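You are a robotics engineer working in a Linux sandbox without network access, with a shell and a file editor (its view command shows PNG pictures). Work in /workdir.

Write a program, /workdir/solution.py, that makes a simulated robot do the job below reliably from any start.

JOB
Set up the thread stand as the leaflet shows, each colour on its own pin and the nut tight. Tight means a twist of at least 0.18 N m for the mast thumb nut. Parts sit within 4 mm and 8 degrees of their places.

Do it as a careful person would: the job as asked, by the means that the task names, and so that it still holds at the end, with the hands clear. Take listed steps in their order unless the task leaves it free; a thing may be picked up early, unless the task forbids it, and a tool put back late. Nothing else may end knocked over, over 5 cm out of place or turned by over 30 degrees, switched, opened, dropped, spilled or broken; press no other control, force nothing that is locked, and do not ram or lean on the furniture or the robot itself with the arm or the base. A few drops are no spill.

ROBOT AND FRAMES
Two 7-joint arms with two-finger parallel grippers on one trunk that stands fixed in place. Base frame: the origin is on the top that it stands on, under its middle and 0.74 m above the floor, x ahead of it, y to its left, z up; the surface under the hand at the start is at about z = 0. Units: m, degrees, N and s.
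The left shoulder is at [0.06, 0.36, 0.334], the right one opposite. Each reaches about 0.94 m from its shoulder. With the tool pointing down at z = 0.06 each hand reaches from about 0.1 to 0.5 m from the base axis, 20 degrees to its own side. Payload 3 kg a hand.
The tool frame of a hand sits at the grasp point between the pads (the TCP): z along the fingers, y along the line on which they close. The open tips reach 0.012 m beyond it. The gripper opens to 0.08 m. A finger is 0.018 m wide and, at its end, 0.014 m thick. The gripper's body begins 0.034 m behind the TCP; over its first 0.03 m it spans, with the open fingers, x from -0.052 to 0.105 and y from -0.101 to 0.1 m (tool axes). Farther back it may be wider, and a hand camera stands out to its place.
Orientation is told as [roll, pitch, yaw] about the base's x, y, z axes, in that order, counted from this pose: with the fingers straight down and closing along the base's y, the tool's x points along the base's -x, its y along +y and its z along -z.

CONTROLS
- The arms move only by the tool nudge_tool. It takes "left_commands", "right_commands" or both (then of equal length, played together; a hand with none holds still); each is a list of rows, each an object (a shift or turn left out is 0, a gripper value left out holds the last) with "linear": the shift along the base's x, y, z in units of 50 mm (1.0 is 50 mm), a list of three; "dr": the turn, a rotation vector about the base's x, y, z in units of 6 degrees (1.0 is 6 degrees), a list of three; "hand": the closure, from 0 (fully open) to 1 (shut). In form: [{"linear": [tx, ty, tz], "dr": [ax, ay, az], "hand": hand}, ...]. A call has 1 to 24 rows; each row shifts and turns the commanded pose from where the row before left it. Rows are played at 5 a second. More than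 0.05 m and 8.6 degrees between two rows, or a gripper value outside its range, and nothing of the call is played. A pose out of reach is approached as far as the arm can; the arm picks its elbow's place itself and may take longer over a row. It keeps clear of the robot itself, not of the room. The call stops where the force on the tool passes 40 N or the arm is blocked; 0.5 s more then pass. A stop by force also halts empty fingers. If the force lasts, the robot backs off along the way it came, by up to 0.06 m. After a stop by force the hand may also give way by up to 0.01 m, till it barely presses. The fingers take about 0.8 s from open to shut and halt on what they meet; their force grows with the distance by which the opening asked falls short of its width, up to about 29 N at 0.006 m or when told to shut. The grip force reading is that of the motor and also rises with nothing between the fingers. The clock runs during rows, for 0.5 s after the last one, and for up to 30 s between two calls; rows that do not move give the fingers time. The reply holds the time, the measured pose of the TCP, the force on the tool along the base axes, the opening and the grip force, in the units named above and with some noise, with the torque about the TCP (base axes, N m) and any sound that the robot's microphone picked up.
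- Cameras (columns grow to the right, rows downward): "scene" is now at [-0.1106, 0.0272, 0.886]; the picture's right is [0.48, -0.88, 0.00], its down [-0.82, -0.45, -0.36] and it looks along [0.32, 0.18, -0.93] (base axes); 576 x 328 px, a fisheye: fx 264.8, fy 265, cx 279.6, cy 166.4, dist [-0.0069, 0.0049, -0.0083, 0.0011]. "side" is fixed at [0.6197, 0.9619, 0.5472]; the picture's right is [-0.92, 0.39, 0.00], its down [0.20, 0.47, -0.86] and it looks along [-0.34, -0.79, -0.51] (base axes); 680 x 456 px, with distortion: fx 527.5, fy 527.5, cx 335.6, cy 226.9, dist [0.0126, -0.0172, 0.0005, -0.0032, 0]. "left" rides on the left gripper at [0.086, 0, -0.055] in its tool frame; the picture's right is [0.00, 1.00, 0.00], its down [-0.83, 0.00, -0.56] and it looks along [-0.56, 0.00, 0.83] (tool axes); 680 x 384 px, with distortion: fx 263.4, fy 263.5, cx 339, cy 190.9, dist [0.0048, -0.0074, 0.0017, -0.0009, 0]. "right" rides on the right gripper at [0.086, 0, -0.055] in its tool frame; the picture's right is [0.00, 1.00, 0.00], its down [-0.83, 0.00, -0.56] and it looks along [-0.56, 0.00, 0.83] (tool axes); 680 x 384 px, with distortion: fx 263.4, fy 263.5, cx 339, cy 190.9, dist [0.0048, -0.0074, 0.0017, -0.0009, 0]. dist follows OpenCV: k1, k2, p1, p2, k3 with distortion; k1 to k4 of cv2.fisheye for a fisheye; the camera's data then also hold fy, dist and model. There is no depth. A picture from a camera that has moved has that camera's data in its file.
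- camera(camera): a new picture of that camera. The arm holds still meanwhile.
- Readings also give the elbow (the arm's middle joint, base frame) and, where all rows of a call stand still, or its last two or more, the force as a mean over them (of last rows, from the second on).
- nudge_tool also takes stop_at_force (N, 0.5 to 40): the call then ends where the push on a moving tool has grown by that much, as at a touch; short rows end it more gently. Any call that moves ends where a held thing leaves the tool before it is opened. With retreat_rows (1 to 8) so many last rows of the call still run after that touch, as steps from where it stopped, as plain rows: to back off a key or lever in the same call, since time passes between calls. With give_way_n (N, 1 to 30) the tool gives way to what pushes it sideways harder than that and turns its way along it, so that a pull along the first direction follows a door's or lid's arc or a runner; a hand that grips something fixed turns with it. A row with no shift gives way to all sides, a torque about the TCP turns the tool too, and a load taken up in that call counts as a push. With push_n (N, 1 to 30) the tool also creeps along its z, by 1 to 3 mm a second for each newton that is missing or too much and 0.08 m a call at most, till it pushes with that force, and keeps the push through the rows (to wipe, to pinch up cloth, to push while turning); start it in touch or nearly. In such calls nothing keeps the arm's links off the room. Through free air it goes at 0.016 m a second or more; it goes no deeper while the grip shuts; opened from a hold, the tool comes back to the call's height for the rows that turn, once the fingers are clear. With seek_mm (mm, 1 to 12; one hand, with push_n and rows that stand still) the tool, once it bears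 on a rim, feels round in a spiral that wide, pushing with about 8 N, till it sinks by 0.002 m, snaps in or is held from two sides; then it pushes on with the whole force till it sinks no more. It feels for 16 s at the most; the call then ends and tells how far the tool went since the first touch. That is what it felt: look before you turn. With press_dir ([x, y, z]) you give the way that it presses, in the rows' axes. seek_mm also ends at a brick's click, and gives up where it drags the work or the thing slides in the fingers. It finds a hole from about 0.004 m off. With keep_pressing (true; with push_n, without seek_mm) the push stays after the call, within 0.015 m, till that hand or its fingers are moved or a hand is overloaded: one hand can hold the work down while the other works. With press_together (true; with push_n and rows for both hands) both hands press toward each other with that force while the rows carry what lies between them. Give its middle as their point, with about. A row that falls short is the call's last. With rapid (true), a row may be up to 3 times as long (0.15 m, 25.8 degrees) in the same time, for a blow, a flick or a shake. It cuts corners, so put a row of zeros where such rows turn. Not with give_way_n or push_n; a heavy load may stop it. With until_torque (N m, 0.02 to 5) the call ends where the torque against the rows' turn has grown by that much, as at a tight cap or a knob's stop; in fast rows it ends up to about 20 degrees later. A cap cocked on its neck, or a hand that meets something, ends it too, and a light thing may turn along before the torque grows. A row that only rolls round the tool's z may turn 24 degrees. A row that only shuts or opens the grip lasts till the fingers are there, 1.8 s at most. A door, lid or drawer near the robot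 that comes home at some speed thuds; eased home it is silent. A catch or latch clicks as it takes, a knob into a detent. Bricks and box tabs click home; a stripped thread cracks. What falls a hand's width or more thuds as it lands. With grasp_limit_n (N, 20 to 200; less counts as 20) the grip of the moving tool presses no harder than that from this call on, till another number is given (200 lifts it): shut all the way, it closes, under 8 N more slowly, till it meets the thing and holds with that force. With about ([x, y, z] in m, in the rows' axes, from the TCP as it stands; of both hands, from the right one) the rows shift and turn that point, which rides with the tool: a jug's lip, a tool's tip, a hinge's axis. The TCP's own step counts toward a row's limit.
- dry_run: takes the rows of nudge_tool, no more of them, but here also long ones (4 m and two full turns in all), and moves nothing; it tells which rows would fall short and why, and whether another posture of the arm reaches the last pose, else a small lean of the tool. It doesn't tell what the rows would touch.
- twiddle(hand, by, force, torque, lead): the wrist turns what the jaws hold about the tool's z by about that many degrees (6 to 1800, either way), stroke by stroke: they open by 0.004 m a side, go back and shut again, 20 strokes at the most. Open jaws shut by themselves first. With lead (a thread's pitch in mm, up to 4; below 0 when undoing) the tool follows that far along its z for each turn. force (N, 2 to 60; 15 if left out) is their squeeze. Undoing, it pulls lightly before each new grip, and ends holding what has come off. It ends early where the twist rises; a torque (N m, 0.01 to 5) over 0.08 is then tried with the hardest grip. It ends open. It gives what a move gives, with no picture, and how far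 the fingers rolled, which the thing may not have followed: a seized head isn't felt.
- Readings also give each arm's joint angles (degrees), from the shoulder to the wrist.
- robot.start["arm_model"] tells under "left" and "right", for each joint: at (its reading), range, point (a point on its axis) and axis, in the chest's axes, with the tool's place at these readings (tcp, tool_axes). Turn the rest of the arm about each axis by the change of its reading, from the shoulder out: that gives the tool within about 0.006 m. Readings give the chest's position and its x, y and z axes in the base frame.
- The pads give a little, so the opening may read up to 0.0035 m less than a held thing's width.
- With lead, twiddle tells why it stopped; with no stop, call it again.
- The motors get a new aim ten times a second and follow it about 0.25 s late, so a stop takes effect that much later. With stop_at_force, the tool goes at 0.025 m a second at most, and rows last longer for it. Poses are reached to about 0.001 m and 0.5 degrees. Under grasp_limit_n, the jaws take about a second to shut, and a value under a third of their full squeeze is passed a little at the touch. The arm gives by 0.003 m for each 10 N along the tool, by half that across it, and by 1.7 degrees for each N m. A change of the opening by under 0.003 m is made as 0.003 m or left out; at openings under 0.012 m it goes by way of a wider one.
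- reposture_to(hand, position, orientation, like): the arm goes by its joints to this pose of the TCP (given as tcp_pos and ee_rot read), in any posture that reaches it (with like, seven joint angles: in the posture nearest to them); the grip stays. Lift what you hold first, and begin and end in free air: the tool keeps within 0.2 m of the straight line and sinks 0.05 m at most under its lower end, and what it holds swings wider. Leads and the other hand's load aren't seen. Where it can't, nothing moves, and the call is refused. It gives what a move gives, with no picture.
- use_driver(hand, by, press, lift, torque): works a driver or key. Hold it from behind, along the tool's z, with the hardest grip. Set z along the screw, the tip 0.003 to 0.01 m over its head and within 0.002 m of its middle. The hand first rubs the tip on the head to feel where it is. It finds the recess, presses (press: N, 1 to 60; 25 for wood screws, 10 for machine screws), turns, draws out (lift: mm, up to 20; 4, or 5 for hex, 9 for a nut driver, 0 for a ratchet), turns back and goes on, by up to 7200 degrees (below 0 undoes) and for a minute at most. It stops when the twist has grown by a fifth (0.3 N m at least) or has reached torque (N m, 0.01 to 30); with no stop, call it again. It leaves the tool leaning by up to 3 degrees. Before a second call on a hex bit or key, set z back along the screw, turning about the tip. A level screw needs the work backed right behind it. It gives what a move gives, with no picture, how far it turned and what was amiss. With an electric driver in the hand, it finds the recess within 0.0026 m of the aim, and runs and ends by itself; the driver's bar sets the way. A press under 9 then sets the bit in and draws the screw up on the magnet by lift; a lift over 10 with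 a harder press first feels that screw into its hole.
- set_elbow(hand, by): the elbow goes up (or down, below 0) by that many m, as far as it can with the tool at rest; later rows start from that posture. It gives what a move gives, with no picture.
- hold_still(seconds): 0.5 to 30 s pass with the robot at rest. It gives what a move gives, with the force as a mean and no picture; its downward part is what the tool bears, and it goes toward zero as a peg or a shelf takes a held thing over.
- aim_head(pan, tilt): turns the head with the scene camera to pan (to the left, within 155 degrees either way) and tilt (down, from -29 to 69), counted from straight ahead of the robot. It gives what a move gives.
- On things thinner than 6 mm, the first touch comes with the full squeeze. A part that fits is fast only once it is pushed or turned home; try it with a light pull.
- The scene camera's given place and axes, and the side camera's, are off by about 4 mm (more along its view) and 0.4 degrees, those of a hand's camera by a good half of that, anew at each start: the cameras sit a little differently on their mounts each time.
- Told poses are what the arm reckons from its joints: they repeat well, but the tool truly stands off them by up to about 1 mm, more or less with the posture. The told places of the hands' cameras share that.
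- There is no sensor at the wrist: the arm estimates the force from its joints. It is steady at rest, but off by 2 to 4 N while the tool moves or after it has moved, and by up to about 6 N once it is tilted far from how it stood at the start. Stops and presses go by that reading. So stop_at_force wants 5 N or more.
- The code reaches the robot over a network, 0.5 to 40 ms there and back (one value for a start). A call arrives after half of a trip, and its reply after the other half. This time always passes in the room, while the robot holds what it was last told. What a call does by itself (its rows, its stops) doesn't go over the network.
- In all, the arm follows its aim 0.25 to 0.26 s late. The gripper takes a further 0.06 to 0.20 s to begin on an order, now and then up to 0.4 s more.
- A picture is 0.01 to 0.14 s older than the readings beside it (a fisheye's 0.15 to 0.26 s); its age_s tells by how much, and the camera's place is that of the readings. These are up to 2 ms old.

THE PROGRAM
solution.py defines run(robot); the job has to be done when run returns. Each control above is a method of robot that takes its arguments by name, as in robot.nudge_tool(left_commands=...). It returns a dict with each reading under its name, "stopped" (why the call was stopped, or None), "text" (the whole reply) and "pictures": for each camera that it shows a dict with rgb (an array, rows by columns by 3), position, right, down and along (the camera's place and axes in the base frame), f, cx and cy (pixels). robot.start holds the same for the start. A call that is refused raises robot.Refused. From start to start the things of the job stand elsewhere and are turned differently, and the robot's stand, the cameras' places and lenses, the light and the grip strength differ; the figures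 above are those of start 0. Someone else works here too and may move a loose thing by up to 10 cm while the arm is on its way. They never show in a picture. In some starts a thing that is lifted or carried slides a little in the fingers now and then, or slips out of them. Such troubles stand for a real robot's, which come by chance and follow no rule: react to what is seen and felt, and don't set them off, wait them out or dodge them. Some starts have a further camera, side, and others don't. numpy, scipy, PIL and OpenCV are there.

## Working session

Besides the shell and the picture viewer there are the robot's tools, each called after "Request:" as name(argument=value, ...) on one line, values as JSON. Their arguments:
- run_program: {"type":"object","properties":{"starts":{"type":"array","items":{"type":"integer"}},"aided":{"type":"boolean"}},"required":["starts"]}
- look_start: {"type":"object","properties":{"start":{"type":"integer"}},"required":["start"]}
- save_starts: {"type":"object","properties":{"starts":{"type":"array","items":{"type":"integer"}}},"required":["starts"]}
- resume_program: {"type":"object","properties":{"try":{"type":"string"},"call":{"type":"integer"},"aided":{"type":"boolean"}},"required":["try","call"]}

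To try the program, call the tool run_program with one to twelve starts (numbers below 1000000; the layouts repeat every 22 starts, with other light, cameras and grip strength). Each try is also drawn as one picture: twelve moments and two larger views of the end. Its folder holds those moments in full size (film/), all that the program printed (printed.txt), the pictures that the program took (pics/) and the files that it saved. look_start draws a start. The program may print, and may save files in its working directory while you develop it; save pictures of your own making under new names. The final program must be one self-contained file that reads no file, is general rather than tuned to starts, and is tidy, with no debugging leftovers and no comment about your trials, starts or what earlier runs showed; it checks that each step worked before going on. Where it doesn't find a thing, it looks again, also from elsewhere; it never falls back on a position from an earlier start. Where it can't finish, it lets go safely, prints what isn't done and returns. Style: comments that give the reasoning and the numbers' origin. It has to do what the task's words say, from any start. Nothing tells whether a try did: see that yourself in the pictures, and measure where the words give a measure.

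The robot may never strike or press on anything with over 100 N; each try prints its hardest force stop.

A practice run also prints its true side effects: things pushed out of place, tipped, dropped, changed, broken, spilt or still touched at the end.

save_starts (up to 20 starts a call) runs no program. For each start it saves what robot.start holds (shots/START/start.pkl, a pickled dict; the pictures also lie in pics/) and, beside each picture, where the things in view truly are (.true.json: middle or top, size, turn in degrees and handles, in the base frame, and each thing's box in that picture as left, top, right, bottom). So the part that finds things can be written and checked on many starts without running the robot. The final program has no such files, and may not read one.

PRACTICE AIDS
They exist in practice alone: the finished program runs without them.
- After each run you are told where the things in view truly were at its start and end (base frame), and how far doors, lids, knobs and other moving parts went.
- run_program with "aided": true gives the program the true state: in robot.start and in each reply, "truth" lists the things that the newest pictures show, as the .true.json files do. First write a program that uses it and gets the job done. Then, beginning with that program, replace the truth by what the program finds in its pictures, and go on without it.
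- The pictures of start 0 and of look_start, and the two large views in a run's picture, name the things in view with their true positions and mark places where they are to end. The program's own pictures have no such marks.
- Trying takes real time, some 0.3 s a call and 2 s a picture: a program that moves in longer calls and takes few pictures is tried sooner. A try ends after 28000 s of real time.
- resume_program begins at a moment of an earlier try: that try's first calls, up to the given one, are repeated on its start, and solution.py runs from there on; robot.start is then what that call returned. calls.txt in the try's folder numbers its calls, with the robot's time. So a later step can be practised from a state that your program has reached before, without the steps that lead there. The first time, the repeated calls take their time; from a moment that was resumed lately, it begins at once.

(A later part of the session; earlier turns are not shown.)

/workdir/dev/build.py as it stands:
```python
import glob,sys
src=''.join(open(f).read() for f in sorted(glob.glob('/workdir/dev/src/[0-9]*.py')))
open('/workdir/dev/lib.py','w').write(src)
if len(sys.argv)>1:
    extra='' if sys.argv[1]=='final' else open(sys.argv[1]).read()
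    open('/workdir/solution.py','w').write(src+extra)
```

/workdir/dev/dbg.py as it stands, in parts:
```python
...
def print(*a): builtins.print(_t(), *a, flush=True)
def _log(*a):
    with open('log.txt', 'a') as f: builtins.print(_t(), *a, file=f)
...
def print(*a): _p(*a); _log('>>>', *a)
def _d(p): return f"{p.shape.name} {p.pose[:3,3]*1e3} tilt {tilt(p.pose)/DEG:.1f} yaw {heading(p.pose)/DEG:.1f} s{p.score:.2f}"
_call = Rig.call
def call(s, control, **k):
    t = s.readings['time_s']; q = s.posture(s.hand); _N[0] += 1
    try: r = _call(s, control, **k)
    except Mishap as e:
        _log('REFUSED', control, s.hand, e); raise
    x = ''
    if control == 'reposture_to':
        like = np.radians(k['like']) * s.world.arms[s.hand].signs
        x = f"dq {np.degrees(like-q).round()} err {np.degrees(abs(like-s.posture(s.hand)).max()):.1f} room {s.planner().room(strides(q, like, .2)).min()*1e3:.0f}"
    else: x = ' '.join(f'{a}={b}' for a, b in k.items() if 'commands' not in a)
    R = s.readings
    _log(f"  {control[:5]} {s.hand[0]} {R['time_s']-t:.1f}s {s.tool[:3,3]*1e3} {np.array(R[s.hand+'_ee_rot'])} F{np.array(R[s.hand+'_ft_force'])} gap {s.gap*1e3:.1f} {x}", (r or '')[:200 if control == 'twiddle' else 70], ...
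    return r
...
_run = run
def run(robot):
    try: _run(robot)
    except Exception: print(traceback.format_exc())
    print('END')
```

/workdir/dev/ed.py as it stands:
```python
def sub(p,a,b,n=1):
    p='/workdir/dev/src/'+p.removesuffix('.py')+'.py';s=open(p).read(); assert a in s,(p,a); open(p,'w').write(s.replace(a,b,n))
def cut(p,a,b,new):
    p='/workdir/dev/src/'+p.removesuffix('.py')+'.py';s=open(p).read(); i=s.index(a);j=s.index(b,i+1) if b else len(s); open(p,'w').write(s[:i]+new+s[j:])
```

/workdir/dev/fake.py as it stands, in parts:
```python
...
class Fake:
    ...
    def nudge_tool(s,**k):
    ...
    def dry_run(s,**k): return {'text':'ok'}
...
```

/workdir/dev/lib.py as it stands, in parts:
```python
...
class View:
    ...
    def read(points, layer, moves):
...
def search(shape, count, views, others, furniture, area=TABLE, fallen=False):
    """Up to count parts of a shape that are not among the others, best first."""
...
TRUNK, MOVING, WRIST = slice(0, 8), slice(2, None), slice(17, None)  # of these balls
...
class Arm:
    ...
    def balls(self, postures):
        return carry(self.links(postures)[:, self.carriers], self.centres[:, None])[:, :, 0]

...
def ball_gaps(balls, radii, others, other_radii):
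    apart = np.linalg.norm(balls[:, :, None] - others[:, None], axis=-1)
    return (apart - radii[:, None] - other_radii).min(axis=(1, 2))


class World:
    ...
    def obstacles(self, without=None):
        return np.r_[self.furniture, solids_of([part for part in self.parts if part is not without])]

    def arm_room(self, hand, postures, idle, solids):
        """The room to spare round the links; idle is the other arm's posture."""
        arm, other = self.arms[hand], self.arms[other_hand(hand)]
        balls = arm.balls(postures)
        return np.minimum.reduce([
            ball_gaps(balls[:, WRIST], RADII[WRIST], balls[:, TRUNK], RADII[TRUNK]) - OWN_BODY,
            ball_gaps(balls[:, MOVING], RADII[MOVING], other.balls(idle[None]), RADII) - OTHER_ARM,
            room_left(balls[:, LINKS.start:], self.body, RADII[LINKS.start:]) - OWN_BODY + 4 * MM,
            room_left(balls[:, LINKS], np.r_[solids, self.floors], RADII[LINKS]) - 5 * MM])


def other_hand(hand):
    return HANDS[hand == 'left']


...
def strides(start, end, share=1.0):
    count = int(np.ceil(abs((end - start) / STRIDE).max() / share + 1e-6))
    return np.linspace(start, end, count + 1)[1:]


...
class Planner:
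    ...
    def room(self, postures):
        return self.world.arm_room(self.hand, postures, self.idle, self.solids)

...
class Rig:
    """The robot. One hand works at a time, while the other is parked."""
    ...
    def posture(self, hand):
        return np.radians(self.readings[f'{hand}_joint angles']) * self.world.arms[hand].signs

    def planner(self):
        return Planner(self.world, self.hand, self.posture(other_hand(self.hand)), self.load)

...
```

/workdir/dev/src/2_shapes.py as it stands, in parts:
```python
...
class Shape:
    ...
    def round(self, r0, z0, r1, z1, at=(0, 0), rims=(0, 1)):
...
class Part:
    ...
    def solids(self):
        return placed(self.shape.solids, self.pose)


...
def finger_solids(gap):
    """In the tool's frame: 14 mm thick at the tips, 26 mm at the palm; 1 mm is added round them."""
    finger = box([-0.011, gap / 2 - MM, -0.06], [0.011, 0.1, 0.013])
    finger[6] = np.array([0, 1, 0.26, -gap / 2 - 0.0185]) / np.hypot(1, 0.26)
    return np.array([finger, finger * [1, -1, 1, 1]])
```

View /workdir/runs/020_start45/film.png

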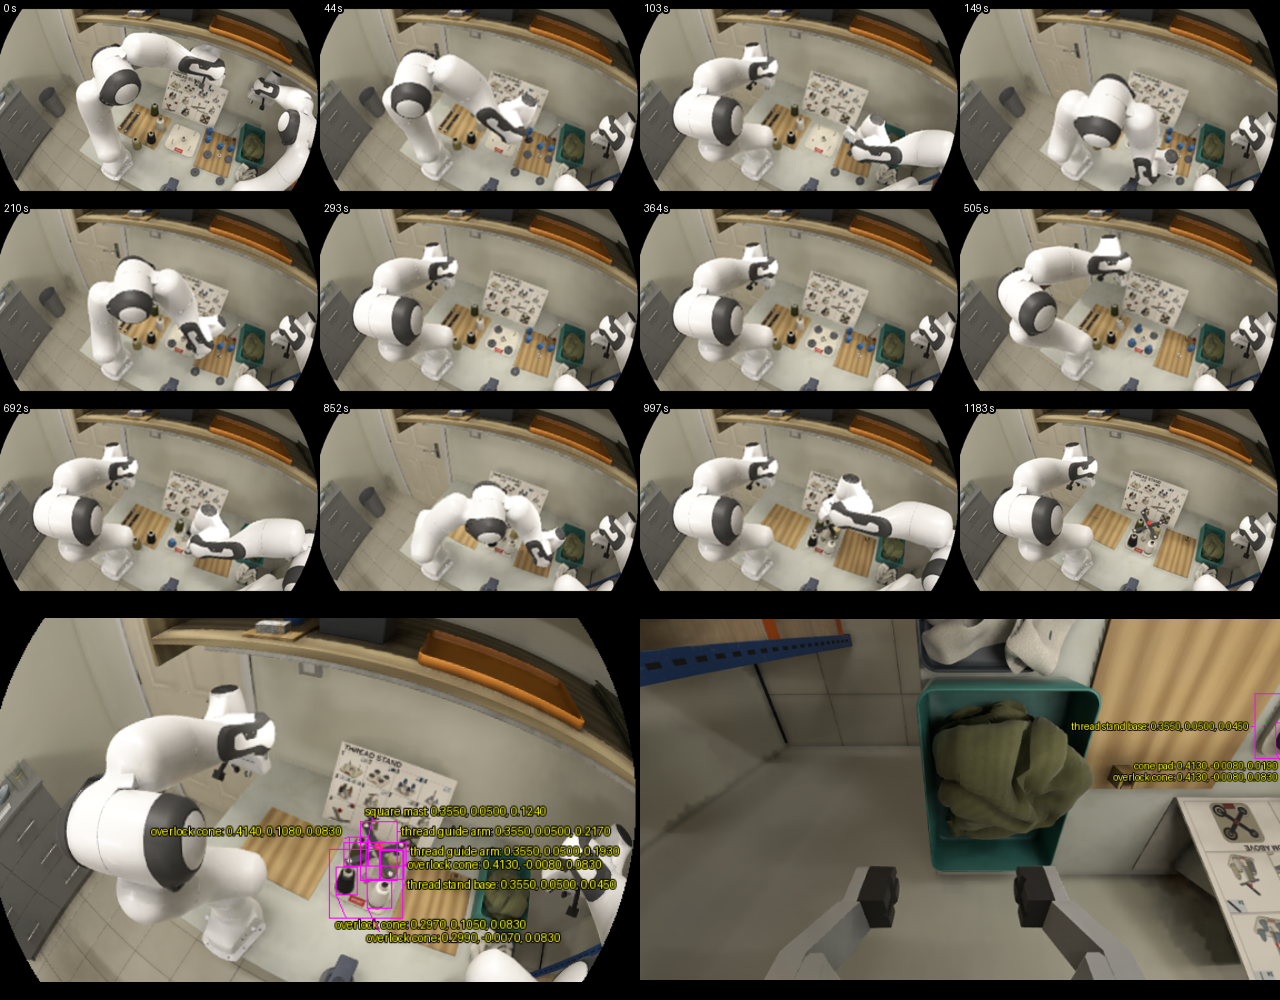

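```bash
cd /workdir/runs; n=$(grep -n "fell short" 020_start44/log.txt | head -1 | cut -d: -f1); sed -n "$((n-11)),$((n+2))p" 020_start44/log.txt | cut -c1-170; tail -12 020_start44/calls.txt | cut -c1-200 | head -3; echo; n=$(grep -n "TOOK nut" 020_start45/log.txt | head -1 | cut -d: -f1); sed -n "$((n+4)),\$p" 020_start45/log.txt | grep -v look | cut -c1-260 | head -32
```

```text
[ 551.8   75 c291 p62]   repos r 2.0s [206.8 213.3 283.3] [  0.2   1.4 151.1] F[ 1.  -0.5  0.8] gap 60.1 dq [12. -1.  4. -3. -3.  4.  4.] err 4.8 room 17 
[ 553.8   75 c292 p62]   repos r 2.0s [276.4 285.9 235.8] [  0.5  -0.5 145.3] F[ 2.9 -0.4  1.3] gap 60.1 dq [  4.  18.  -9. -19.   3.   1.  -0.] err 2.3 room 22 
[ 555.1   75 c293 p62]   repos r 1.3s [344.5 332.2 162.6] [  0.3   0.2 140.2] F[ 0.5 -0.2  1.9] gap 60.1 dq [  2.  18.  -6. -20.   3.   1.  -0.] err 1.9 room 10 
[ 555.1   75 c294 p63]   look 63
[ 556.5   75 c295 p63]   nudge r 1.4s [345.3 332.2 152.3] [  0.2   0.2 140.2] F[ 1.3 -0.6  2.9] gap 60.1 stop_at_force=7 
[ 556.5   75 c296 p64]   look 64
[ 559.8   75 c297 p64]   nudge r 3.3s [345.7 330.9  99.3] [ -0.2  -0.1 140.2] F[ 2.5 -0.1  2.4] gap 60.1 stop_at_force=7 
[ 561.3   75 c298 p64]   nudge r 1.5s [345.8 330.4  99.3] [ -0.1  -0.1 140.2] F[0.6 1.  2.9] gap 47.2  
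[ 564.7   75 c299 p64]   nudge r 3.4s [344.3 332.  162.5] [ -0.1  -0.1 140.2] F[ 1.   1.3 -0.4] gap 47.2 stop_at_force=20 
[ 564.7   75 c299 p64] TOOK cone [343.9 332.3  70.5] tilt 0.2 yaw 140.2 s0.83 gap 47.2 lean 0
[ 565.8   75 c300 p64]   nudge r 1.1s [344.1 331.6 181. ] [ -0.1  -0.1 140.2] F[ 3.  -0.2  1.9] gap 47.2  
[ 565.8   75 c300 p64] >>> Once more: the right arm fell short.
[ 566.6   76 c301 p64]   nudge r 0.8s [344.1 331.6 181.1] [ -0.1  -0.1 140.2] F[ 3.  -0.2  1.8] gap 47.2  
[ 566.6   76 c301 p64] >>> Once more: the right arm fell short.
335 579.1 s nudge_tool
336 579.9 s nudge_tool
337 580.8 s nudge_tool

[ 961.9  110 c512 p101]   nudge r 5.9s [ 359.3 -145.3   38.7] [-0.1 10.  90. ] F[0.3 0.4 1. ] gap 24.5 stop_at_force=7 
[ 964.2  110 c513 p101]   nudge r 2.3s [ 360.1 -144.8   26.2] [ 0.4 10.2 90.1] F[-1.5  0.2  1. ] gap 24.3 stop_at_force=7 stopped in row 9 (right hand): the force on the tool changed by as muc
[ 965.9  110 c514 p101]   hold_ r 1.7s [ 360.1 -144.8   26.2] [ 0.4 10.2 90.1] F[-1.4  0.   0.6] gap 24.3 seconds=1.2 
[ 967.2  110 c515 p101]   nudge r 1.3s [ 360.1 -144.8   26.2] [ 0.4 10.2 90.1] F[-1.4  0.1  0.7] gap 35.2  
[ 969.3  110 c516 p101]   nudge r 2.1s [ 360.1 -145.5   55.8] [ 0.4 10.2 90.1] F[-0.6  1.6  0.6] gap 35.2 stop_at_force=7 
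[ 969.3  111 c516 p101] PLAN right nut [ 360.  -144.6    9. ] tilt 0.0 yaw 90.0 s0.41 -> nut cost 2.4
[ 971.4  111 c517 p101]   nudge r 2.1s [ 360.5 -145.7  161.2] [ 0.3 10.  90.1] F[-0.2  0.   0.7] gap 35.2  
[ 972.5  111 c518 p101]   repos r 1.1s [ 360.  -144.6  159.9] [-0.1  0.  70.1] F[-0.4  0.7  1. ] gap 35.2 dq [-4. -2.  2.  5. 13. -9.  8.] err 0.4 room 22 
[ 972.5  111 c519 p102] >>> Once more: things have changed round a nut.
[ 972.5  111 c519 p102] PLAN right nut [ 359.7 -146.7   15.5] tilt 0.0 yaw 90.0 s0.96 -> nut cost 3.9
[ 973.7  111 c520 p102]   repos r 1.2s [ 359.8 -146.5  160. ] [-0.1 -0.1 70. ] F[-0.8  1.5  0.7] gap 35.2 dq [ 0. -0. -0.  0.  0.  0. -0.] err 0.2 room 22 
[ 978.8  111 c522 p103]   nudge r 5.1s [ 359.7 -146.6   56.6] [-0.1  0.  70. ] F[1.1 1.1 1.7] gap 35.2 stop_at_force=7 
[ 981.1  112 c524 p104]   nudge r 2.3s [ 360.  -145.7   25.3] [-0.1  0.  70. ] F[0.  1.1 1.2] gap 35.2 stop_at_force=7 
[ 982.4  112 c525 p104]   nudge r 1.3s [ 360.1 -145.7   25.3] [-0.1 -0.1 70. ] F[0.1 1.  1.4] gap 25.0  
[ 988.7  112 c526 p104]   nudge r 6.3s [ 359.6 -146.6  160.2] [-0.1  0.  70. ] F[ 0.7  0.8 -0.2] gap 25.0 stop_at_force=20 
[ 988.7  112 c526 p104] TOOK nut [ 359.8 -146.   145. ] tilt 0.1 yaw 70.0 s0.85 gap 25.0 lean 0
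[ 990.0  112 c527 p104]   nudge r 1.3s [ 359.5 -146.8  175. ] [-0.1  0.  70. ] F[0.3 0.3 1.1] gap 25.0  
[ 992.3  112 c528 p104]   repos r 2.3s [420.8 -67.  264.8] [-19.2   4.8 140.8] F[0.2 1.4 0.2] gap 25.0 dq [  8.  -2.  -5.  -8.  -4. -10. -65.] err 1.0 room 22 
[ 994.6  112 c529 p104]   repos r 2.3s [354.3  51.8 272.6] [  -0.3    1.3 -136.5] F[ 0.8 -0.3 -0.6] gap 25.0 dq [ 12.  12.   4. -21.   4.  27. -70.] err 0.3 room 22 
[ 996.7  112 c530 p104]   nudge r 2.1s [375.5  29.5 273.3] [  -0.3    1.4 -136. ] F[0.5 2.3 2.2] gap 25.0 stop_at_force=7 
[ 996.7  112 c531 p105] LOAD 105 0.91 hold [ 2.6 -0.5 15. ] [ 0.1  0.  -0. ] moved [ 3.2  0.4 -0.3] 
[ 996.7  112 c531 p105] TRACK [105] base [354.2  52.1   1.1] tilt 0.3 yaw 0.0 s0.78 ERR [-0.8  2.1  1.1] tt 0 ty -90.0 | mast [357.8  50.8  15.3] tilt 0.6 yaw 44.4 s0.89ERR [1.8 0.2 1.3] tt 0 ty -45.0
[ 999.0  112 c532 p105]   nudge r 2.3s [354.3  52.7 272.2] [  -0.3    1.3 -136.6] F[ 0.  -0.6  0.3] gap 25.0 stop_at_force=7 
[1000.1  112 c533 p105]   nudge r 1.1s [353.1  47.4 272.1] [   0.4    0.6 -135.6] F[ 0.4 -0.6  0.7] gap 25.0 stop_at_force=7 
[1001.4  112 c534 p105]   nudge r 1.3s [353.7  48.  262.6] [   0.4    0.6 -135.6] F[-0.2  0.2  0.6] gap 25.0 stop_at_force=7 
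[1001.4  112 c535 p106] LOAD 106 0.84 hold [ 1.8 -0.8 15.2] [-0.  -0.2 -0. ] moved [ 2.4  0.8 -0.1] 
[1001.4  112 c535 p106] TRACK [105, 106] base [355.6  51.2   0.3] tilt 0.2 yaw -0.2 s0.85 ERR [0.6 1.2 0.3] tt 0 ty -90.0 | mast [358.3  54.5  16.6] tilt 1.3 yaw 42.7 s0.89ERR [2.4 2.1 2.6] tt 0 ty -45.0
[1003.0  112 c536 p106]   nudge r 1.6s [354.9  48.5 254.7] [  -1.3    0.9 -137.3] F[1.  1.  1.4] gap 25.0 stop_at_force=7 
[1004.5  112 c537 p106]   nudge r 1.5s [355.7  49.5 251.4] [  -1.3    1.2 -137.3] F[1.7 0.8 1.7] gap 25.0 stop_at_force=7 stopped in row 5 (right hand): the force on the tool changed by as muc
[1006.2  112 c538 p106]   hold_ r 1.7s [355.7  49.6 251.8] [  -1.3    1.2 -137.3] F[1.6 0.7 1.7] gap 25.0 seconds=1.2 
[1010.7  112 c539 p106]   nudge r 4.5s [355.6  49.5 242.8] [ -1.    1.2 -17.7] F[-1.   2.1  5.4] gap 25.0 push_n=5 
[1010.7  112 c539 p106] THREAD True height 5.1 entry 14
```

```bash
cd /workdir/runs; for r in 020_start45; do grep -n -B2 "REFUSED" $r/log.txt | cut -c1-190 | sed -n '1,6p;8,14p'; done; echo; grep -B2 "THREAD" 020_start45/log.txt | grep -A1 -B1 give_way | cut -c26-135 | sed -n '33,52p'; echo; grep -E "PLAN.*nut" 020_start49/log.txt | cut -c1-130; grep -B3 -A1 "hand met something" 020_start49/log.txt | cut -c1-170;  grep -B6 -A3 "arm met something" 020_start53/log.txt | cut -c1-190
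```

```text
6-[  17.4    1 c6 p1]   repos r 1.3s [ 288.1 -219.8  296.8] [-0.3 20.  -0.2] F[ 0.8 -0.7  0.2] gap 80.0 dq [19.  3. -0. -2.  6. -2. 16.] err 0.9 room 22 
7-[  17.4    1 c7 p2]   look 2
8:[  17.4    1 c8 p2] REFUSED reposture_to right reposture_to was refused: it found no way there; nothing moved
--
10-[  18.7    1 c9 p2]   repos r 1.3s [ 356.6 -219.8  285. ] [-0.1  0.   0.2] F[-0.7 -0.5  0.2] gap 80.0 dq [  1.   1.  -1.   4.  -9. -23.   3.] err 0.9 room 22 
11-[  18.7    1 c10 p3]   look 3
--
161-[ 222.1   39 c115 p26]   nudge l 4.5s [298.3  -9.5 160.9] [ -0.1 -19.9 120. ] F[ 0.6  2.  -0.9] gap 69.0  
162-[ 224.7   39 c116 p26]   repos l 2.6s [ 235.2 -193.8  245.3] [   3.4   -4.8 -172. ] F[ 0.3  1.1 -0.5] gap 69.0 dq [ -4.   3. -10. -14.  -6. -11. -78.] err 1.0 room 22 
163:[ 224.7   39 c117 p26] REFUSED reposture_to left reposture_to was refused: it found no way there; nothing moved
164-[ 224.7   39 c117 p26] >>> Once more: reposture_to was refused: it found no way there; nothing moved.
165-[ 224.7   42 c117 p26] PLAN left pad [ 181.5 -278.9    2.3] tilt 0.0 yaw 0.0 s0.93 -> pad for green cost 5.7
166:[ 224.7   42 c118 p26] REFUSED reposture_to left reposture_to was refused: it found no way there; nothing moved

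nudge l 1.9s [351.5  53.6 234.7] [  0.   -0.7 -45.2] F[ 0.2  0.5 -2. ] gap 10.0 stop_at_force=7 
nudge l 2.3s [351.8  54.4 206.9] [ -0.6  -1.1 -45.2] F[ 1.4  1.4 -1.1] gap 10.0 stop_at_force=12 give_way_n=3 
READ True height -0.8 entry 32

nudge l 1.7s [413.2 107.4 177.7] [ 1.3  0.5 -9.9] F[ 0.1  0.2 -2.6] gap 47.5 stop_at_force=7 
nudge l 4.1s [413.5 107.5 116.2] [  1.5   0.  -10.4] F[ 0.3 -1.2 -0.8] gap 47.5 stop_at_force=12 give_way_n=3 
READ True height -0.2 entry 66

nudge r 1.9s [297.1  -7.6 179.9] [ 0.  -0.2 80.3] F[1.3 0.3 0.6] gap 47.0 stop_at_force=7 
nudge r 4.1s [296.7  -7.3 119.1] [-1.4 -0.6 80.4] F[-0.8 -0.7  2.6] gap 47.0 stop_at_force=12 give_way_n=3 
READ True height -0.1 entry 66

nudge r 1.7s [297.8 109.4 178.9] [ 0.1 -0.1 80.1] F[-0.4 -0.5 -0.9] gap 46.7 stop_at_force=7 
nudge r 4.2s [297.6 109.8 117.9] [-0.2  1.9 80.1] F[-0.2  1.6  3.5] gap 46.7 stop_at_force=12 give_way_n=3 
READ True height 0.2 entry 66

nudge r 1.7s [413.9  -7.3 178.1] [  -0.2  -45.4 -179.9] F[ 0.5  0.  -1.3] gap 48.0 stop_at_force=7 
nudge r 4.1s [414.6  -7.5 116.3] [  0.4 -45.5 179.2] F[2.5 0.9 0.8] gap 48.0 stop_at_force=12 give_way_n=3 
READ True height -0.5 entry 66


[ 889.3  113 c464 p99] PLAN left nut [ 340.8 -274.9    8. ] tilt 0.0 yaw -0.0 s0.80 -> nut cost 2.2
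[ 895.0  114 c469 p100] PLAN left nut [ 340.5 -273.9   14.7] tilt 7.9 yaw -0.2 s0.86 -> nut cost 3.7
[ 896.4  114 c471 p101] PLAN left nut [ 341.3 -272.1   14.4] tilt 0.0 yaw 0.0 s0.85 -> nut cost 5.2
[ 903.0  114 c475 p103] PLAN left nut [ 340.1 -274.6    8.8] tilt 0.0 yaw -0.0 s0.86 -> nut cost 6.7
[ 905.9  115 c478 p104] PLAN left nut [ 341.  -272.6   14.7] tilt 0.0 yaw -0.0 s0.86 -> nut cost 8.2
[ 912.2  115 c482 p106] PLAN left nut [ 340.4 -274.5    9. ] tilt 0.0 yaw -0.0 s0.79 -> nut cost 9.7
[ 915.1  116 c485 p107] PLAN right nut [ 340.5 -273.7   15.3] tilt 8.4 yaw -0.2 s0.86 -> nut cost 4.3
[ 925.7  116 c493 p108] PLAN left nut [ 339.7 -276.    15.4] tilt 0.0 yaw 0.0 s0.80 -> nut cost 2.5
[ 943.2  117 c503 p110] PLAN left nut [ 340.3 -274.6    8.9] tilt 0.0 yaw -0.0 s0.82 -> nut cost 11.2
[ 946.1  117 c506 p111] PLAN left nut [ 340.5 -273.2   16.5] tilt 7.6 yaw -0.1 s0.93 -> nut cost 12.7
[ 104.1   40 c52 p17]   nudge r 5.8s [ 340.9 -111.5   42.2] [ -0.2   0.  -19.8] F[-0.3  0.1 -0.6] gap 69.0 stop_at_force=7 
[ 104.1   40 c53 p18]   look 18
[ 105.9   41 c54 p18]   nudge r 1.8s [ 340.9 -111.6   29.9] [ -0.3   0.1 -19.8] F[0.5 0.6 0.2] gap 69.0 stop_at_force=7 stopped in row 3 (right hand): the force on the to
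[ 105.9   41 c54 p18] >>> Once more: the hand met something on its way down to a pad.
[ 105.9   56 c54 p18] PLAN right pad [ 253.7 -111.8    8. ] tilt 0.0 yaw 0.1 s0.94 -> pad for black cost 3.5
[ 816.9   98 c433 p89] LOAD 89 0.84 hold [ 0.3 -0.6  8.3] [ 0.   0.5 -0.1] moved [0.5 0.6 0.3] ERR [0.4 0.1 1.2] tt 0 ty -46.0
[ 816.9   98 c433 p89] TRACK [89] base [369.5 149.3   1.6] tilt 0.3 yaw -1.0 s0.82 ERR [0.5 0.3 1.6] tt 0 ty -91.0 | mast [368.9 150.8  15.4] tilt 0.3 yaw 44.1 s0.68ERR [0.2 0.4 1.4] tt 0 ty
[ 819.2   98 c434 p89]   nudge l 2.3s [369.  148.3 270.4] [  0.    0.2 -45.6] F[-1.5  1.5 -0.4] gap 19.5 stop_at_force=7 
[ 820.3   98 c435 p89]   nudge l 1.1s [368.8 149.1 270.1] [ -0.2  -0.3 -45.6] F[-2.5  4.3 -2.2] gap 19.5 stop_at_force=7 
[ 821.9   98 c436 p89]   nudge l 1.6s [369.3 149.9 254.9] [ -0.2  -0.2 -45.6] F[0.2 0.3 3.4] gap 19.5 stop_at_force=7 stopped in row 3 (left hand): the force on the tool changed by as much
[ 823.6   98 c437 p89]   hold_ l 1.7s [369.3 149.9 254.9] [ -0.2  -0.3 -45.6] F[0.  0.2 3.4] gap 19.5 seconds=1.2 
[ 823.6   98 c437 p89] >>> Once more: the lower guide arm met something over its seat.
[ 824.8   98 c438 p89]   nudge l 1.2s [369.3 149.5 270.4] [ -0.2  -0.3 -45.6] F[-2.8  1.1  1.8] gap 19.5  
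[ 825.6   98 c439 p89]   repos l 0.8s [369.4 149.8 269.2] [ -0.2  -0.3 -45.6] F[-2.5 -0.5  1.9] gap 19.5 dq [-1.  0.  1.  0.  1. -0. -1.] err 0.9 room 22 
[ 827.7   98 c440 p89]   nudge l 2.1s [390.3 170.3 269.5] [ -0.2  -0.3 -45.6] F[-3.3  0.9  1. ] gap 19.5 stop_at_force=7 
```

```bash
cd /workdir/dev; grep -n "56[45]\.[0-9] s" ../runs/020_start44/calls.txt; python3 - <<'EOF'
from ed import *
sub('6_room','''        return np.minimum.reduce([
            ball_gaps(balls[:, WRIST]''','''        return np.array([
            ball_gaps(balls[:, WRIST]''')
sub('6_room','''        """The room to spare round the links; idle is the other arm's posture."""''','''        """The room that the links have to spare: to their own arm, to the other one (in the posture
        idle), to the robot's body and to the solids."""''')
sub('6_room','''self.world.arm_room(self.hand, postures, self.idle, self.solids)''','''self.world.arm_room(self.hand, postures, self.idle, self.solids).min(axis=0)''')
s=open('dbg.py').read()
s=s.replace("""        _log('REFUSED', control, s.hand, e); raise
""","""        like = np.radians(k['like']) * s.world.arms[s.hand].signs if 'like' in k else q
        _log('REFUSED', control, s.hand, str(e)[25:], np.array(k.get('position', [0]))*1e3, 'q', np.degrees(like).round(), 'rooms', _rooms(s, strides(q, like, .2))); _keep(s, like, 'refused'); raise
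""").replace("room {s.planner().room(strides(q, like, .2)).min()*1e3:.0f}","rooms {_rooms(s, strides(q, like, .2))}")
s=s.replace("""    R = s.readings
""","""    R = s.readings; _keep(s, s.posture(s.hand), 'ok')
    if 'short' in R['text'] or 'reach' in R['text']: _log('SHORT', 'q', np.degrees(s.posture(s.hand)).round(), _rooms(s, s.posture(s.hand)[None]), [l for l in R['text'].split('\\n') if 'short' in l or 'reach' in l]); _keep(s, s.posture(s.hand), 'short')
""")
s=s.replace("_call = Rig.call","""def _rooms(s, qs): return (s.world.arm_room(s.hand, qs, s.posture(other_hand(s.hand)), s.world.obstacles(s.load)).min(axis=1)*1e3).round()
def _keep(s, q, what):
    with open('postures.pkl', 'ab') as f: pickle.dump((s.hand, q, s.posture(other_hand(s.hand)), s.gap, what), f)
_call = Rig.call""")
open('dbg.py','w').write(s)
open('/tmp/x.py','w').write('''
def run(robot):
    np.set_printoptions(precision=1,suppress=True)
    print({k:v for k,v in robot.start.items() if 'joint' in k or 'elbow' in k})
    print(robot.dry_run(right_commands=[{'linear':[0,0,1]}]*2)['text'])
    print(robot.nudge_tool(right_commands=[{'linear':[0,0,.6]}]*3)['text'][:500])
''')
EOF
python3 build.py /tmp/x.py
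```

```text
318:318 564.7 s nudge_tool
319:319 565.8 s nudge_tool
```

Request:
resume_program(try="020_start44", call=319)

```text
start 44: the program ran to its end; ended at 567 s after 2 calls; force stops 0; side effects: ts cone green is still touched; picture: runs/021_start44/film.png
truly, at the start (base frame, m): thread stand base middle [0.348, 0.154, 0.045], turned -89.0 degrees; cone pad middle [0.229, -0.007, 0.013], turned 28.0 degrees; cone holder middle [0.42, -0.01, 0.033], turned -90.0 degrees; overlock cone middle [0.345, 0.332, 0.067], turned -94.0 degrees; cone pad middle [0.253, -0.1, 0.013], turned -90.0 degrees; cone holder middle [0.415, -0.09, 0.033], turned -90.0 degrees; overlock cone middle [0.296, 0.424, 0.067], turned 9.0 degrees; cone pad middle [0.138, -0.19, 0.005], turned -128.0 degrees; cone holder middle [0.466, -0.197, 0.033], turned -143.0 degrees; overlock cone middle [0.252, 0.338, 0.067], turned -94.0 degrees; cone pad middle [0.34, -0.012, 0.013], turned -90.0 degrees; cone holder middle [0.485, -0.06, 0.033], turned -90.0 degrees; overlock cone middle [0.403, 0.424, 0.067], turned -72.0 degrees; square mast middle [0.483, -0.145, 0.118], turned -90.0 degrees; thread guide arm middle [0.321, 0.522, 0.018], turned -4.0 degrees; thread guide arm middle [0.324, 0.572, 0.018], turned -4.0 degrees
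truly, at the end (base frame, m): thread stand base middle [0.348, 0.154, 0.045], turned -89.0 degrees; cone pad middle [0.288, 0.21, 0.019], turned 100.0 degrees; cone holder middle [0.292, 0.094, 0.049], turned -68.0 degrees; overlock cone middle [0.344, 0.332, 0.149], turned -94.0 degrees; cone pad middle [0.404, 0.213, 0.019], turned -48.0 degrees; cone holder middle [0.288, 0.211, 0.049], turned -69.0 degrees; overlock cone middle [0.296, 0.424, 0.067], turned 9.0 degrees; cone pad middle [0.407, 0.097, 0.019], turned -62.0 degrees; cone holder middle [0.408, 0.097, 0.049], turned -112.0 degrees; overlock cone middle [0.252, 0.338, 0.067], turned -94.0 degrees; cone pad middle [0.291, 0.094, 0.019], turned -78.0 degrees; cone holder middle [0.405, 0.213, 0.049], turned -69.0 degrees; overlock cone middle [0.403, 0.424, 0.067], turned -72.0 degrees; square mast middle [0.348, 0.154, 0.124], turned -43.0 degrees; thread guide arm middle [0.321, 0.522, 0.018], turned -4.0 degrees; thread guide arm middle [0.324, 0.572, 0.018], turned -4.0 degrees
{'left_joint angles': [-23.5, -33.8, 0.0, 156.1, -0.1, 57.7, -23.6], 'left_elbow': [-0.0382, 0.3169, 0.643], 'right_joint angles': [65.4, 45.2, 3.3, 73.3, -2.6, 61.4, -71.3], 'right_elbow': [0.1729, -0.1009, 0.498], "right joints allow a turn about the tool's z of": [40.0, -150.0]}
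right hand would fall short: row 1, 2 (row 1: the arm would meet the other arm; short by 0.05 m and 0.0 degrees; no clear posture reaches the last pose from here; it does with the tool turned by [12.0, -10.0, 0.0] degrees about the base axes)
time_s: 566.5
left_tcp_pos: [0.3803, 0.4998, 0.2999]
left_ee_rot: [0.0, 0.0, 0.0]
left_ft_force: [3.0, 1.6, -1.1]
left_wrist_torque: [-0.17, 0.25, -0.19]
left_finger_gap: 0.0475
left_grasp_force: 0.0
left_joint angles: [-23.6, -33.8, 0.0, 156.1, -0.1, 57.7, -23.6]
left_elbow: [-0.0382, 0.3169, 0.643]
right_tcp_pos: [0.3441, 0.3316, 0.1812]
right_ee_rot: [-0.1, -0.1, 140.2]
right_ft_force: [2.9, -0.4, 2.1]
right_wrist_torque: [0.02, 0.36, -0.01]
right_finger_gap: 0.0472
right_grasp_force: 37.5
ri
```

```bash
cd /workdir/runs; for r in 020_start45 020_start53; do grep -B7 "has slipped" $r/log.txt | grep -v look | cut -c1-150; echo; done; grep -h "SITS.*cone" 020_start45/log.txt 020_start53/log.txt | cut -c26-160; cat 019*/log.txt 020*/log.txt | grep "LOAD" | awk '{print}' | python3 -c "
import sys,re
import numpy as np
for l in sys.stdin:
    m=re.search(r'moved \[(.*?)\]',l);v=np.array(m[1].split(),float)
    if abs(v[2])>2 and 'ERR' in l: print(l[:170].rstrip())
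"
```

```text
[ 148.6   30 c82 p20]   nudge l 6.0s [ 180.8 -101.6   36.1] [   0.1   -0.1 -179.9] F[ 1.1  0.  -1.6] gap 69.0 stop_at_force=7 
[ 150.5   30 c84 p21]   nudge l 1.9s [ 180.7 -101.2   15.2] [   0.1   -0.1 -179.9] F[1.3 1.2 0.1] gap 69.0 stop_at_force=7 
[ 152.0   30 c85 p21]   nudge l 1.5s [ 180.7 -101.2   15.2] [   0.1   -0.1 -179.9] F[0.9 0.8 0. ] gap 47.0  
[ 157.1   30 c86 p21]   nudge l 5.1s [ 180.7 -101.2  136. ] [   0.2   -0.1 -179.9] F[ 1.7  1.  -0.1] gap 24.0 stop_at_force=20 stopped in row 5 (left 
[ 158.8   30 c87 p21]   hold_ l 1.7s [ 180.7 -101.4  136. ] [   0.1   -0.1 -179.9] F[1.6 0.8 0.2] gap 0.0 seconds=1.2 
[ 158.8   30 c87 p21] >>> Once more: the pad has slipped out of the fingers.

[ 204.7   43 c106 p27]   nudge l 5.8s [252.8 -99.   43.6] [  -0.1    0.2 -160.2] F[-2.3 -0.2  3. ] gap 69.0 stop_at_force=7 
[ 206.6   44 c108 p28]   nudge l 1.9s [253.2 -99.4  23.2] [  -0.1   -0.3 -160.2] F[-1.2  0.5  3.4] gap 69.0 stop_at_force=7 
[ 208.6   44 c109 p28]   nudge l 2.0s [253.1 -99.2  24.2] [   0.2   -0.3 -160.2] F[-2.2  2.4  1.4] gap 46.7  
[ 210.4   44 c110 p28]   nudge l 1.8s [253.7 -99.1  59.3] [   0.4   -0.3 -160.2] F[-0.2 -0.6  2.4] gap 29.4 stop_at_force=20 stopped in row 2 (left ha
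[ 212.1   44 c111 p28]   hold_ l 1.7s [253.2 -99.4  58.9] [   0.3   -0.3 -160.2] F[-0.3 -0.9  1. ] gap 0.0 seconds=1.2 
[ 212.1   44 c111 p28] >>> Once more: the pad has slipped out of the fingers.

TS True [68] cone [411.9 109.9  25.5] tilt 0.2 yaw -0.0 s0.91 off [0. 0. 0.] ERR [-2.   1.7  1.5] tt 0 ty 5.0
TS True [73] cone [297.5  -7.2  25.1] tilt 0.0 yaw -0.0 s0.93 off [0. 0. 0.] ERR [-1.5 -0.3  1.1] tt 0 ty -16.0
TS True [78] cone [297.7 109.1  25.3] tilt 0.1 yaw -0.1 s0.94 off [0. 0. 0.] ERR [0.8 4.  1.3] tt 0 ty -112.0
TS True [83] cone [413.5  -7.2  25.1] tilt 0.1 yaw -0.1 s0.91 off [0. 0. 0.] ERR [0.5 0.8 1.1] tt 0 ty 4.0
TS True [71] cone [427.2 206.7  26. ] tilt 0.1 yaw -0.9 s0.92 off [0. 0. 0.] ERR [0.2 0.6 2. ] tt 0 ty 73.0
TS True [76] cone [309.9  92.7  26.1] tilt 0.2 yaw -1.0 s0.69 off [0. 0. 0.] ERR [ 0.  -0.5  2.1] tt 0 ty 97.0
TS True [81] cone [311.8 209.1  26.5] tilt 0.2 yaw -1.1 s0.91 off [0. 0. 0.] ERR [-2.1 -0.   2.5] tt 0 ty -82.0
TS True [86] cone [426.4  90.2  25.3] tilt 0.3 yaw -1.0 s0.91 off [0. 0. 0.] ERR [ 1.4 -0.1  1.3] tt 0 ty -68.0
[ 518.9   64 c279 p60] LOAD 60 0.82 hold [ -0.1  -3.9 193. ] [-0.1  0.8 -0.1] moved [-0.6  0.2  2.2] ERR [-0.6  0.6 -2.4] tt 0 ty -43.0
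```

```bash
cd /workdir/dev; grep -h "TOOK pad" ../runs/019*/log.txt ../runs/020*/log.txt | grep -o "gap [0-9.]* lean [0-9]*" | tr '\n' ';'; echo; grep -n " 150\.5 s" ../runs/020_start45/calls.txt; cat > /tmp/x.py <<'EOF'

def run(robot):
    def go(rows, **k):
        r = robot.nudge_tool(left_commands=rows, **k); return r
    z0 = robot.start['left_tcp_pos'][2]
    for rep in range(3):
        for ask in (0, 0.050, 0.053):
            r = go([{'hand': 1 - ask / .08}, {}, {}, {}]); out = [r['left_finger_gap']]; f = r['left_grasp_force']
            r = go([{'linear': [0, 0, .5]}] * (5 if rep == 0 else 1), stop_at_force=20); out.append(r['left_finger_gap']); st = r['stopped']
            for k in range(3):
                r = go([{'linear': [.4, 0, 0]}, {'linear': [-.4, 0, 0]}] * 5); out.append(r['left_finger_gap']); st = st or r['stopped']
            if st: go([{'hand': 1 - .075 / .08}, {}, {}])
            p = np.array(robot.start['left_tcp_pos']) - r['left_tcp_pos']
            go([{'linear': list(p / .05 / 5)}] * 5 + [{}], stop_at_force=8)
            go([{'hand': 1 - .072 / .08}, {}, {}])
            print(ask, round(f), [round(g * 1e3, 1) for g in out], 'SLIP' if st else '')
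EOF
python3 build.py /tmp/x.py
```

```text
gap 49.3 lean 0;gap 49.0 lean 0;gap 49.3 lean 0;gap 48.7 lean 10;gap 47.9 lean 0;gap 48.4 lean 0;gap 47.9 lean 0;gap 48.2 lean 20;gap 47.7 lean 0;gap 47.5 lean 0;gap 47.5 lean 0;gap 47.2 lean 10;gap 47.3 lean 0;gap 47.0 lean 20;gap 47.3 lean 45;gap 47.3 lean 10;gap 48.8 lean 0;gap 49.2 lean 0;gap 48.8 lean 0;gap 48.8 lean 10;gap 47.7 lean 0;gap 47.4 lean 0;gap 46.7 lean 10;gap 47.0 lean 0;
85:85 150.5 s nudge_tool
```

Request:
resume_program(try="020_start45", call=85)

```text
start 45: the program ran to its end; ended at 302 s after 64 calls; force stops 0; side effects: none; picture: runs/022_start45/film.png
truly, at the start (base frame, m): thread stand base middle [0.355, 0.05, 0.045], turned -90.0 degrees; cone pad middle [0.181, -0.103, 0.005], turned -123.0 degrees; cone holder middle [0.42, -0.11, 0.033], turned -90.0 degrees; overlock cone middle [0.463, 0.315, 0.067], turned 6.0 degrees; cone pad middle [0.341, -0.293, 0.013], turned -30.0 degrees; cone holder middle [0.404, -0.207, 0.033], turned -142.0 degrees; overlock cone middle [0.183, 0.302, 0.059], turned -6.0 degrees; cone pad middle [0.181, -0.28, 0.005], turned 57.0 degrees; cone holder middle [0.415, -0.285, 0.033], turned -90.0 degrees; overlock cone middle [0.26, 0.238, 0.067], turned -92.0 degrees; cone pad middle [0.321, -0.14, 0.013], turned 153.0 degrees; cone holder middle [0.485, -0.102, 0.033], turned -111.0 degrees; overlock cone middle [0.374, 0.231, 0.067], turned -3.0 degrees; square mast middle [0.483, -0.245, 0.118], turned -90.0 degrees; thread guide arm middle [0.323, 0.424, 0.018], turned -2.0 degrees; thread guide arm middle [0.324, 0.474, 0.018], turned -2.0 degrees
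truly, at the end (base frame, m): thread stand base middle [0.355, 0.05, 0.045], turned -90.0 degrees; cone pad middle [0.178, -0.102, 0.005], turned -123.0 degrees; cone holder middle [0.42, -0.11, 0.033], turned -90.0 degrees; overlock cone middle [0.463, 0.315, 0.067], turned 6.0 degrees; cone pad middle [0.341, -0.293, 0.013], turned -30.0 degrees; cone holder middle [0.404, -0.207, 0.033], turned -142.0 degrees; overlock cone middle [0.183, 0.302, 0.059], turned -6.0 degrees; cone pad middle [0.181, -0.28, 0.005], turned 57.0 degrees; cone holder middle [0.415, -0.285, 0.033], turned -90.0 degrees; overlock cone middle [0.26, 0.238, 0.067], turned -92.0 degrees; cone pad middle [0.297, 0.109, 0.019], turned 159.0 degrees; cone holder middle [0.485, -0.102, 0.033], turned -111.0 degrees; overlock cone middle [0.374, 0.231, 0.067], turned -3.0 degrees; square mast middle [0.483, -0.245, 0.118], turned -90.0 degrees; thread guide arm middle [0.323, 0.424, 0.018], turned -2.0 degrees; thread guide arm middle [0.324, 0.474, 0.018], turned -2.0 degrees
0 30 [47.3, 16.8, 0.0, 0.0, 0.0] SLIP
0.05 7 [51.2, 51.2, 51.2, 51.2, 51.2] 
0.053 18 [48.8, 53.5, 53.5, 53.5, 53.5] 
0 31 [47.0, 47.0, 47.0, 47.0, 47.0] 
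0.05 7 [51.2, 51.2, 51.2, 51.2, 51.2] 
0.053 18 [48.8, 53.7, 53.7, 53.7, 53.7] 
0 27 [47.3, 47.3, 47.3, 47.3, 47.3] 
0.05 23 [47.5, 47.5, 47.5, 47.5, 47.5] 
0.053 3 [53.5, 53.5, 53.5, 53.5, 53.5]
```

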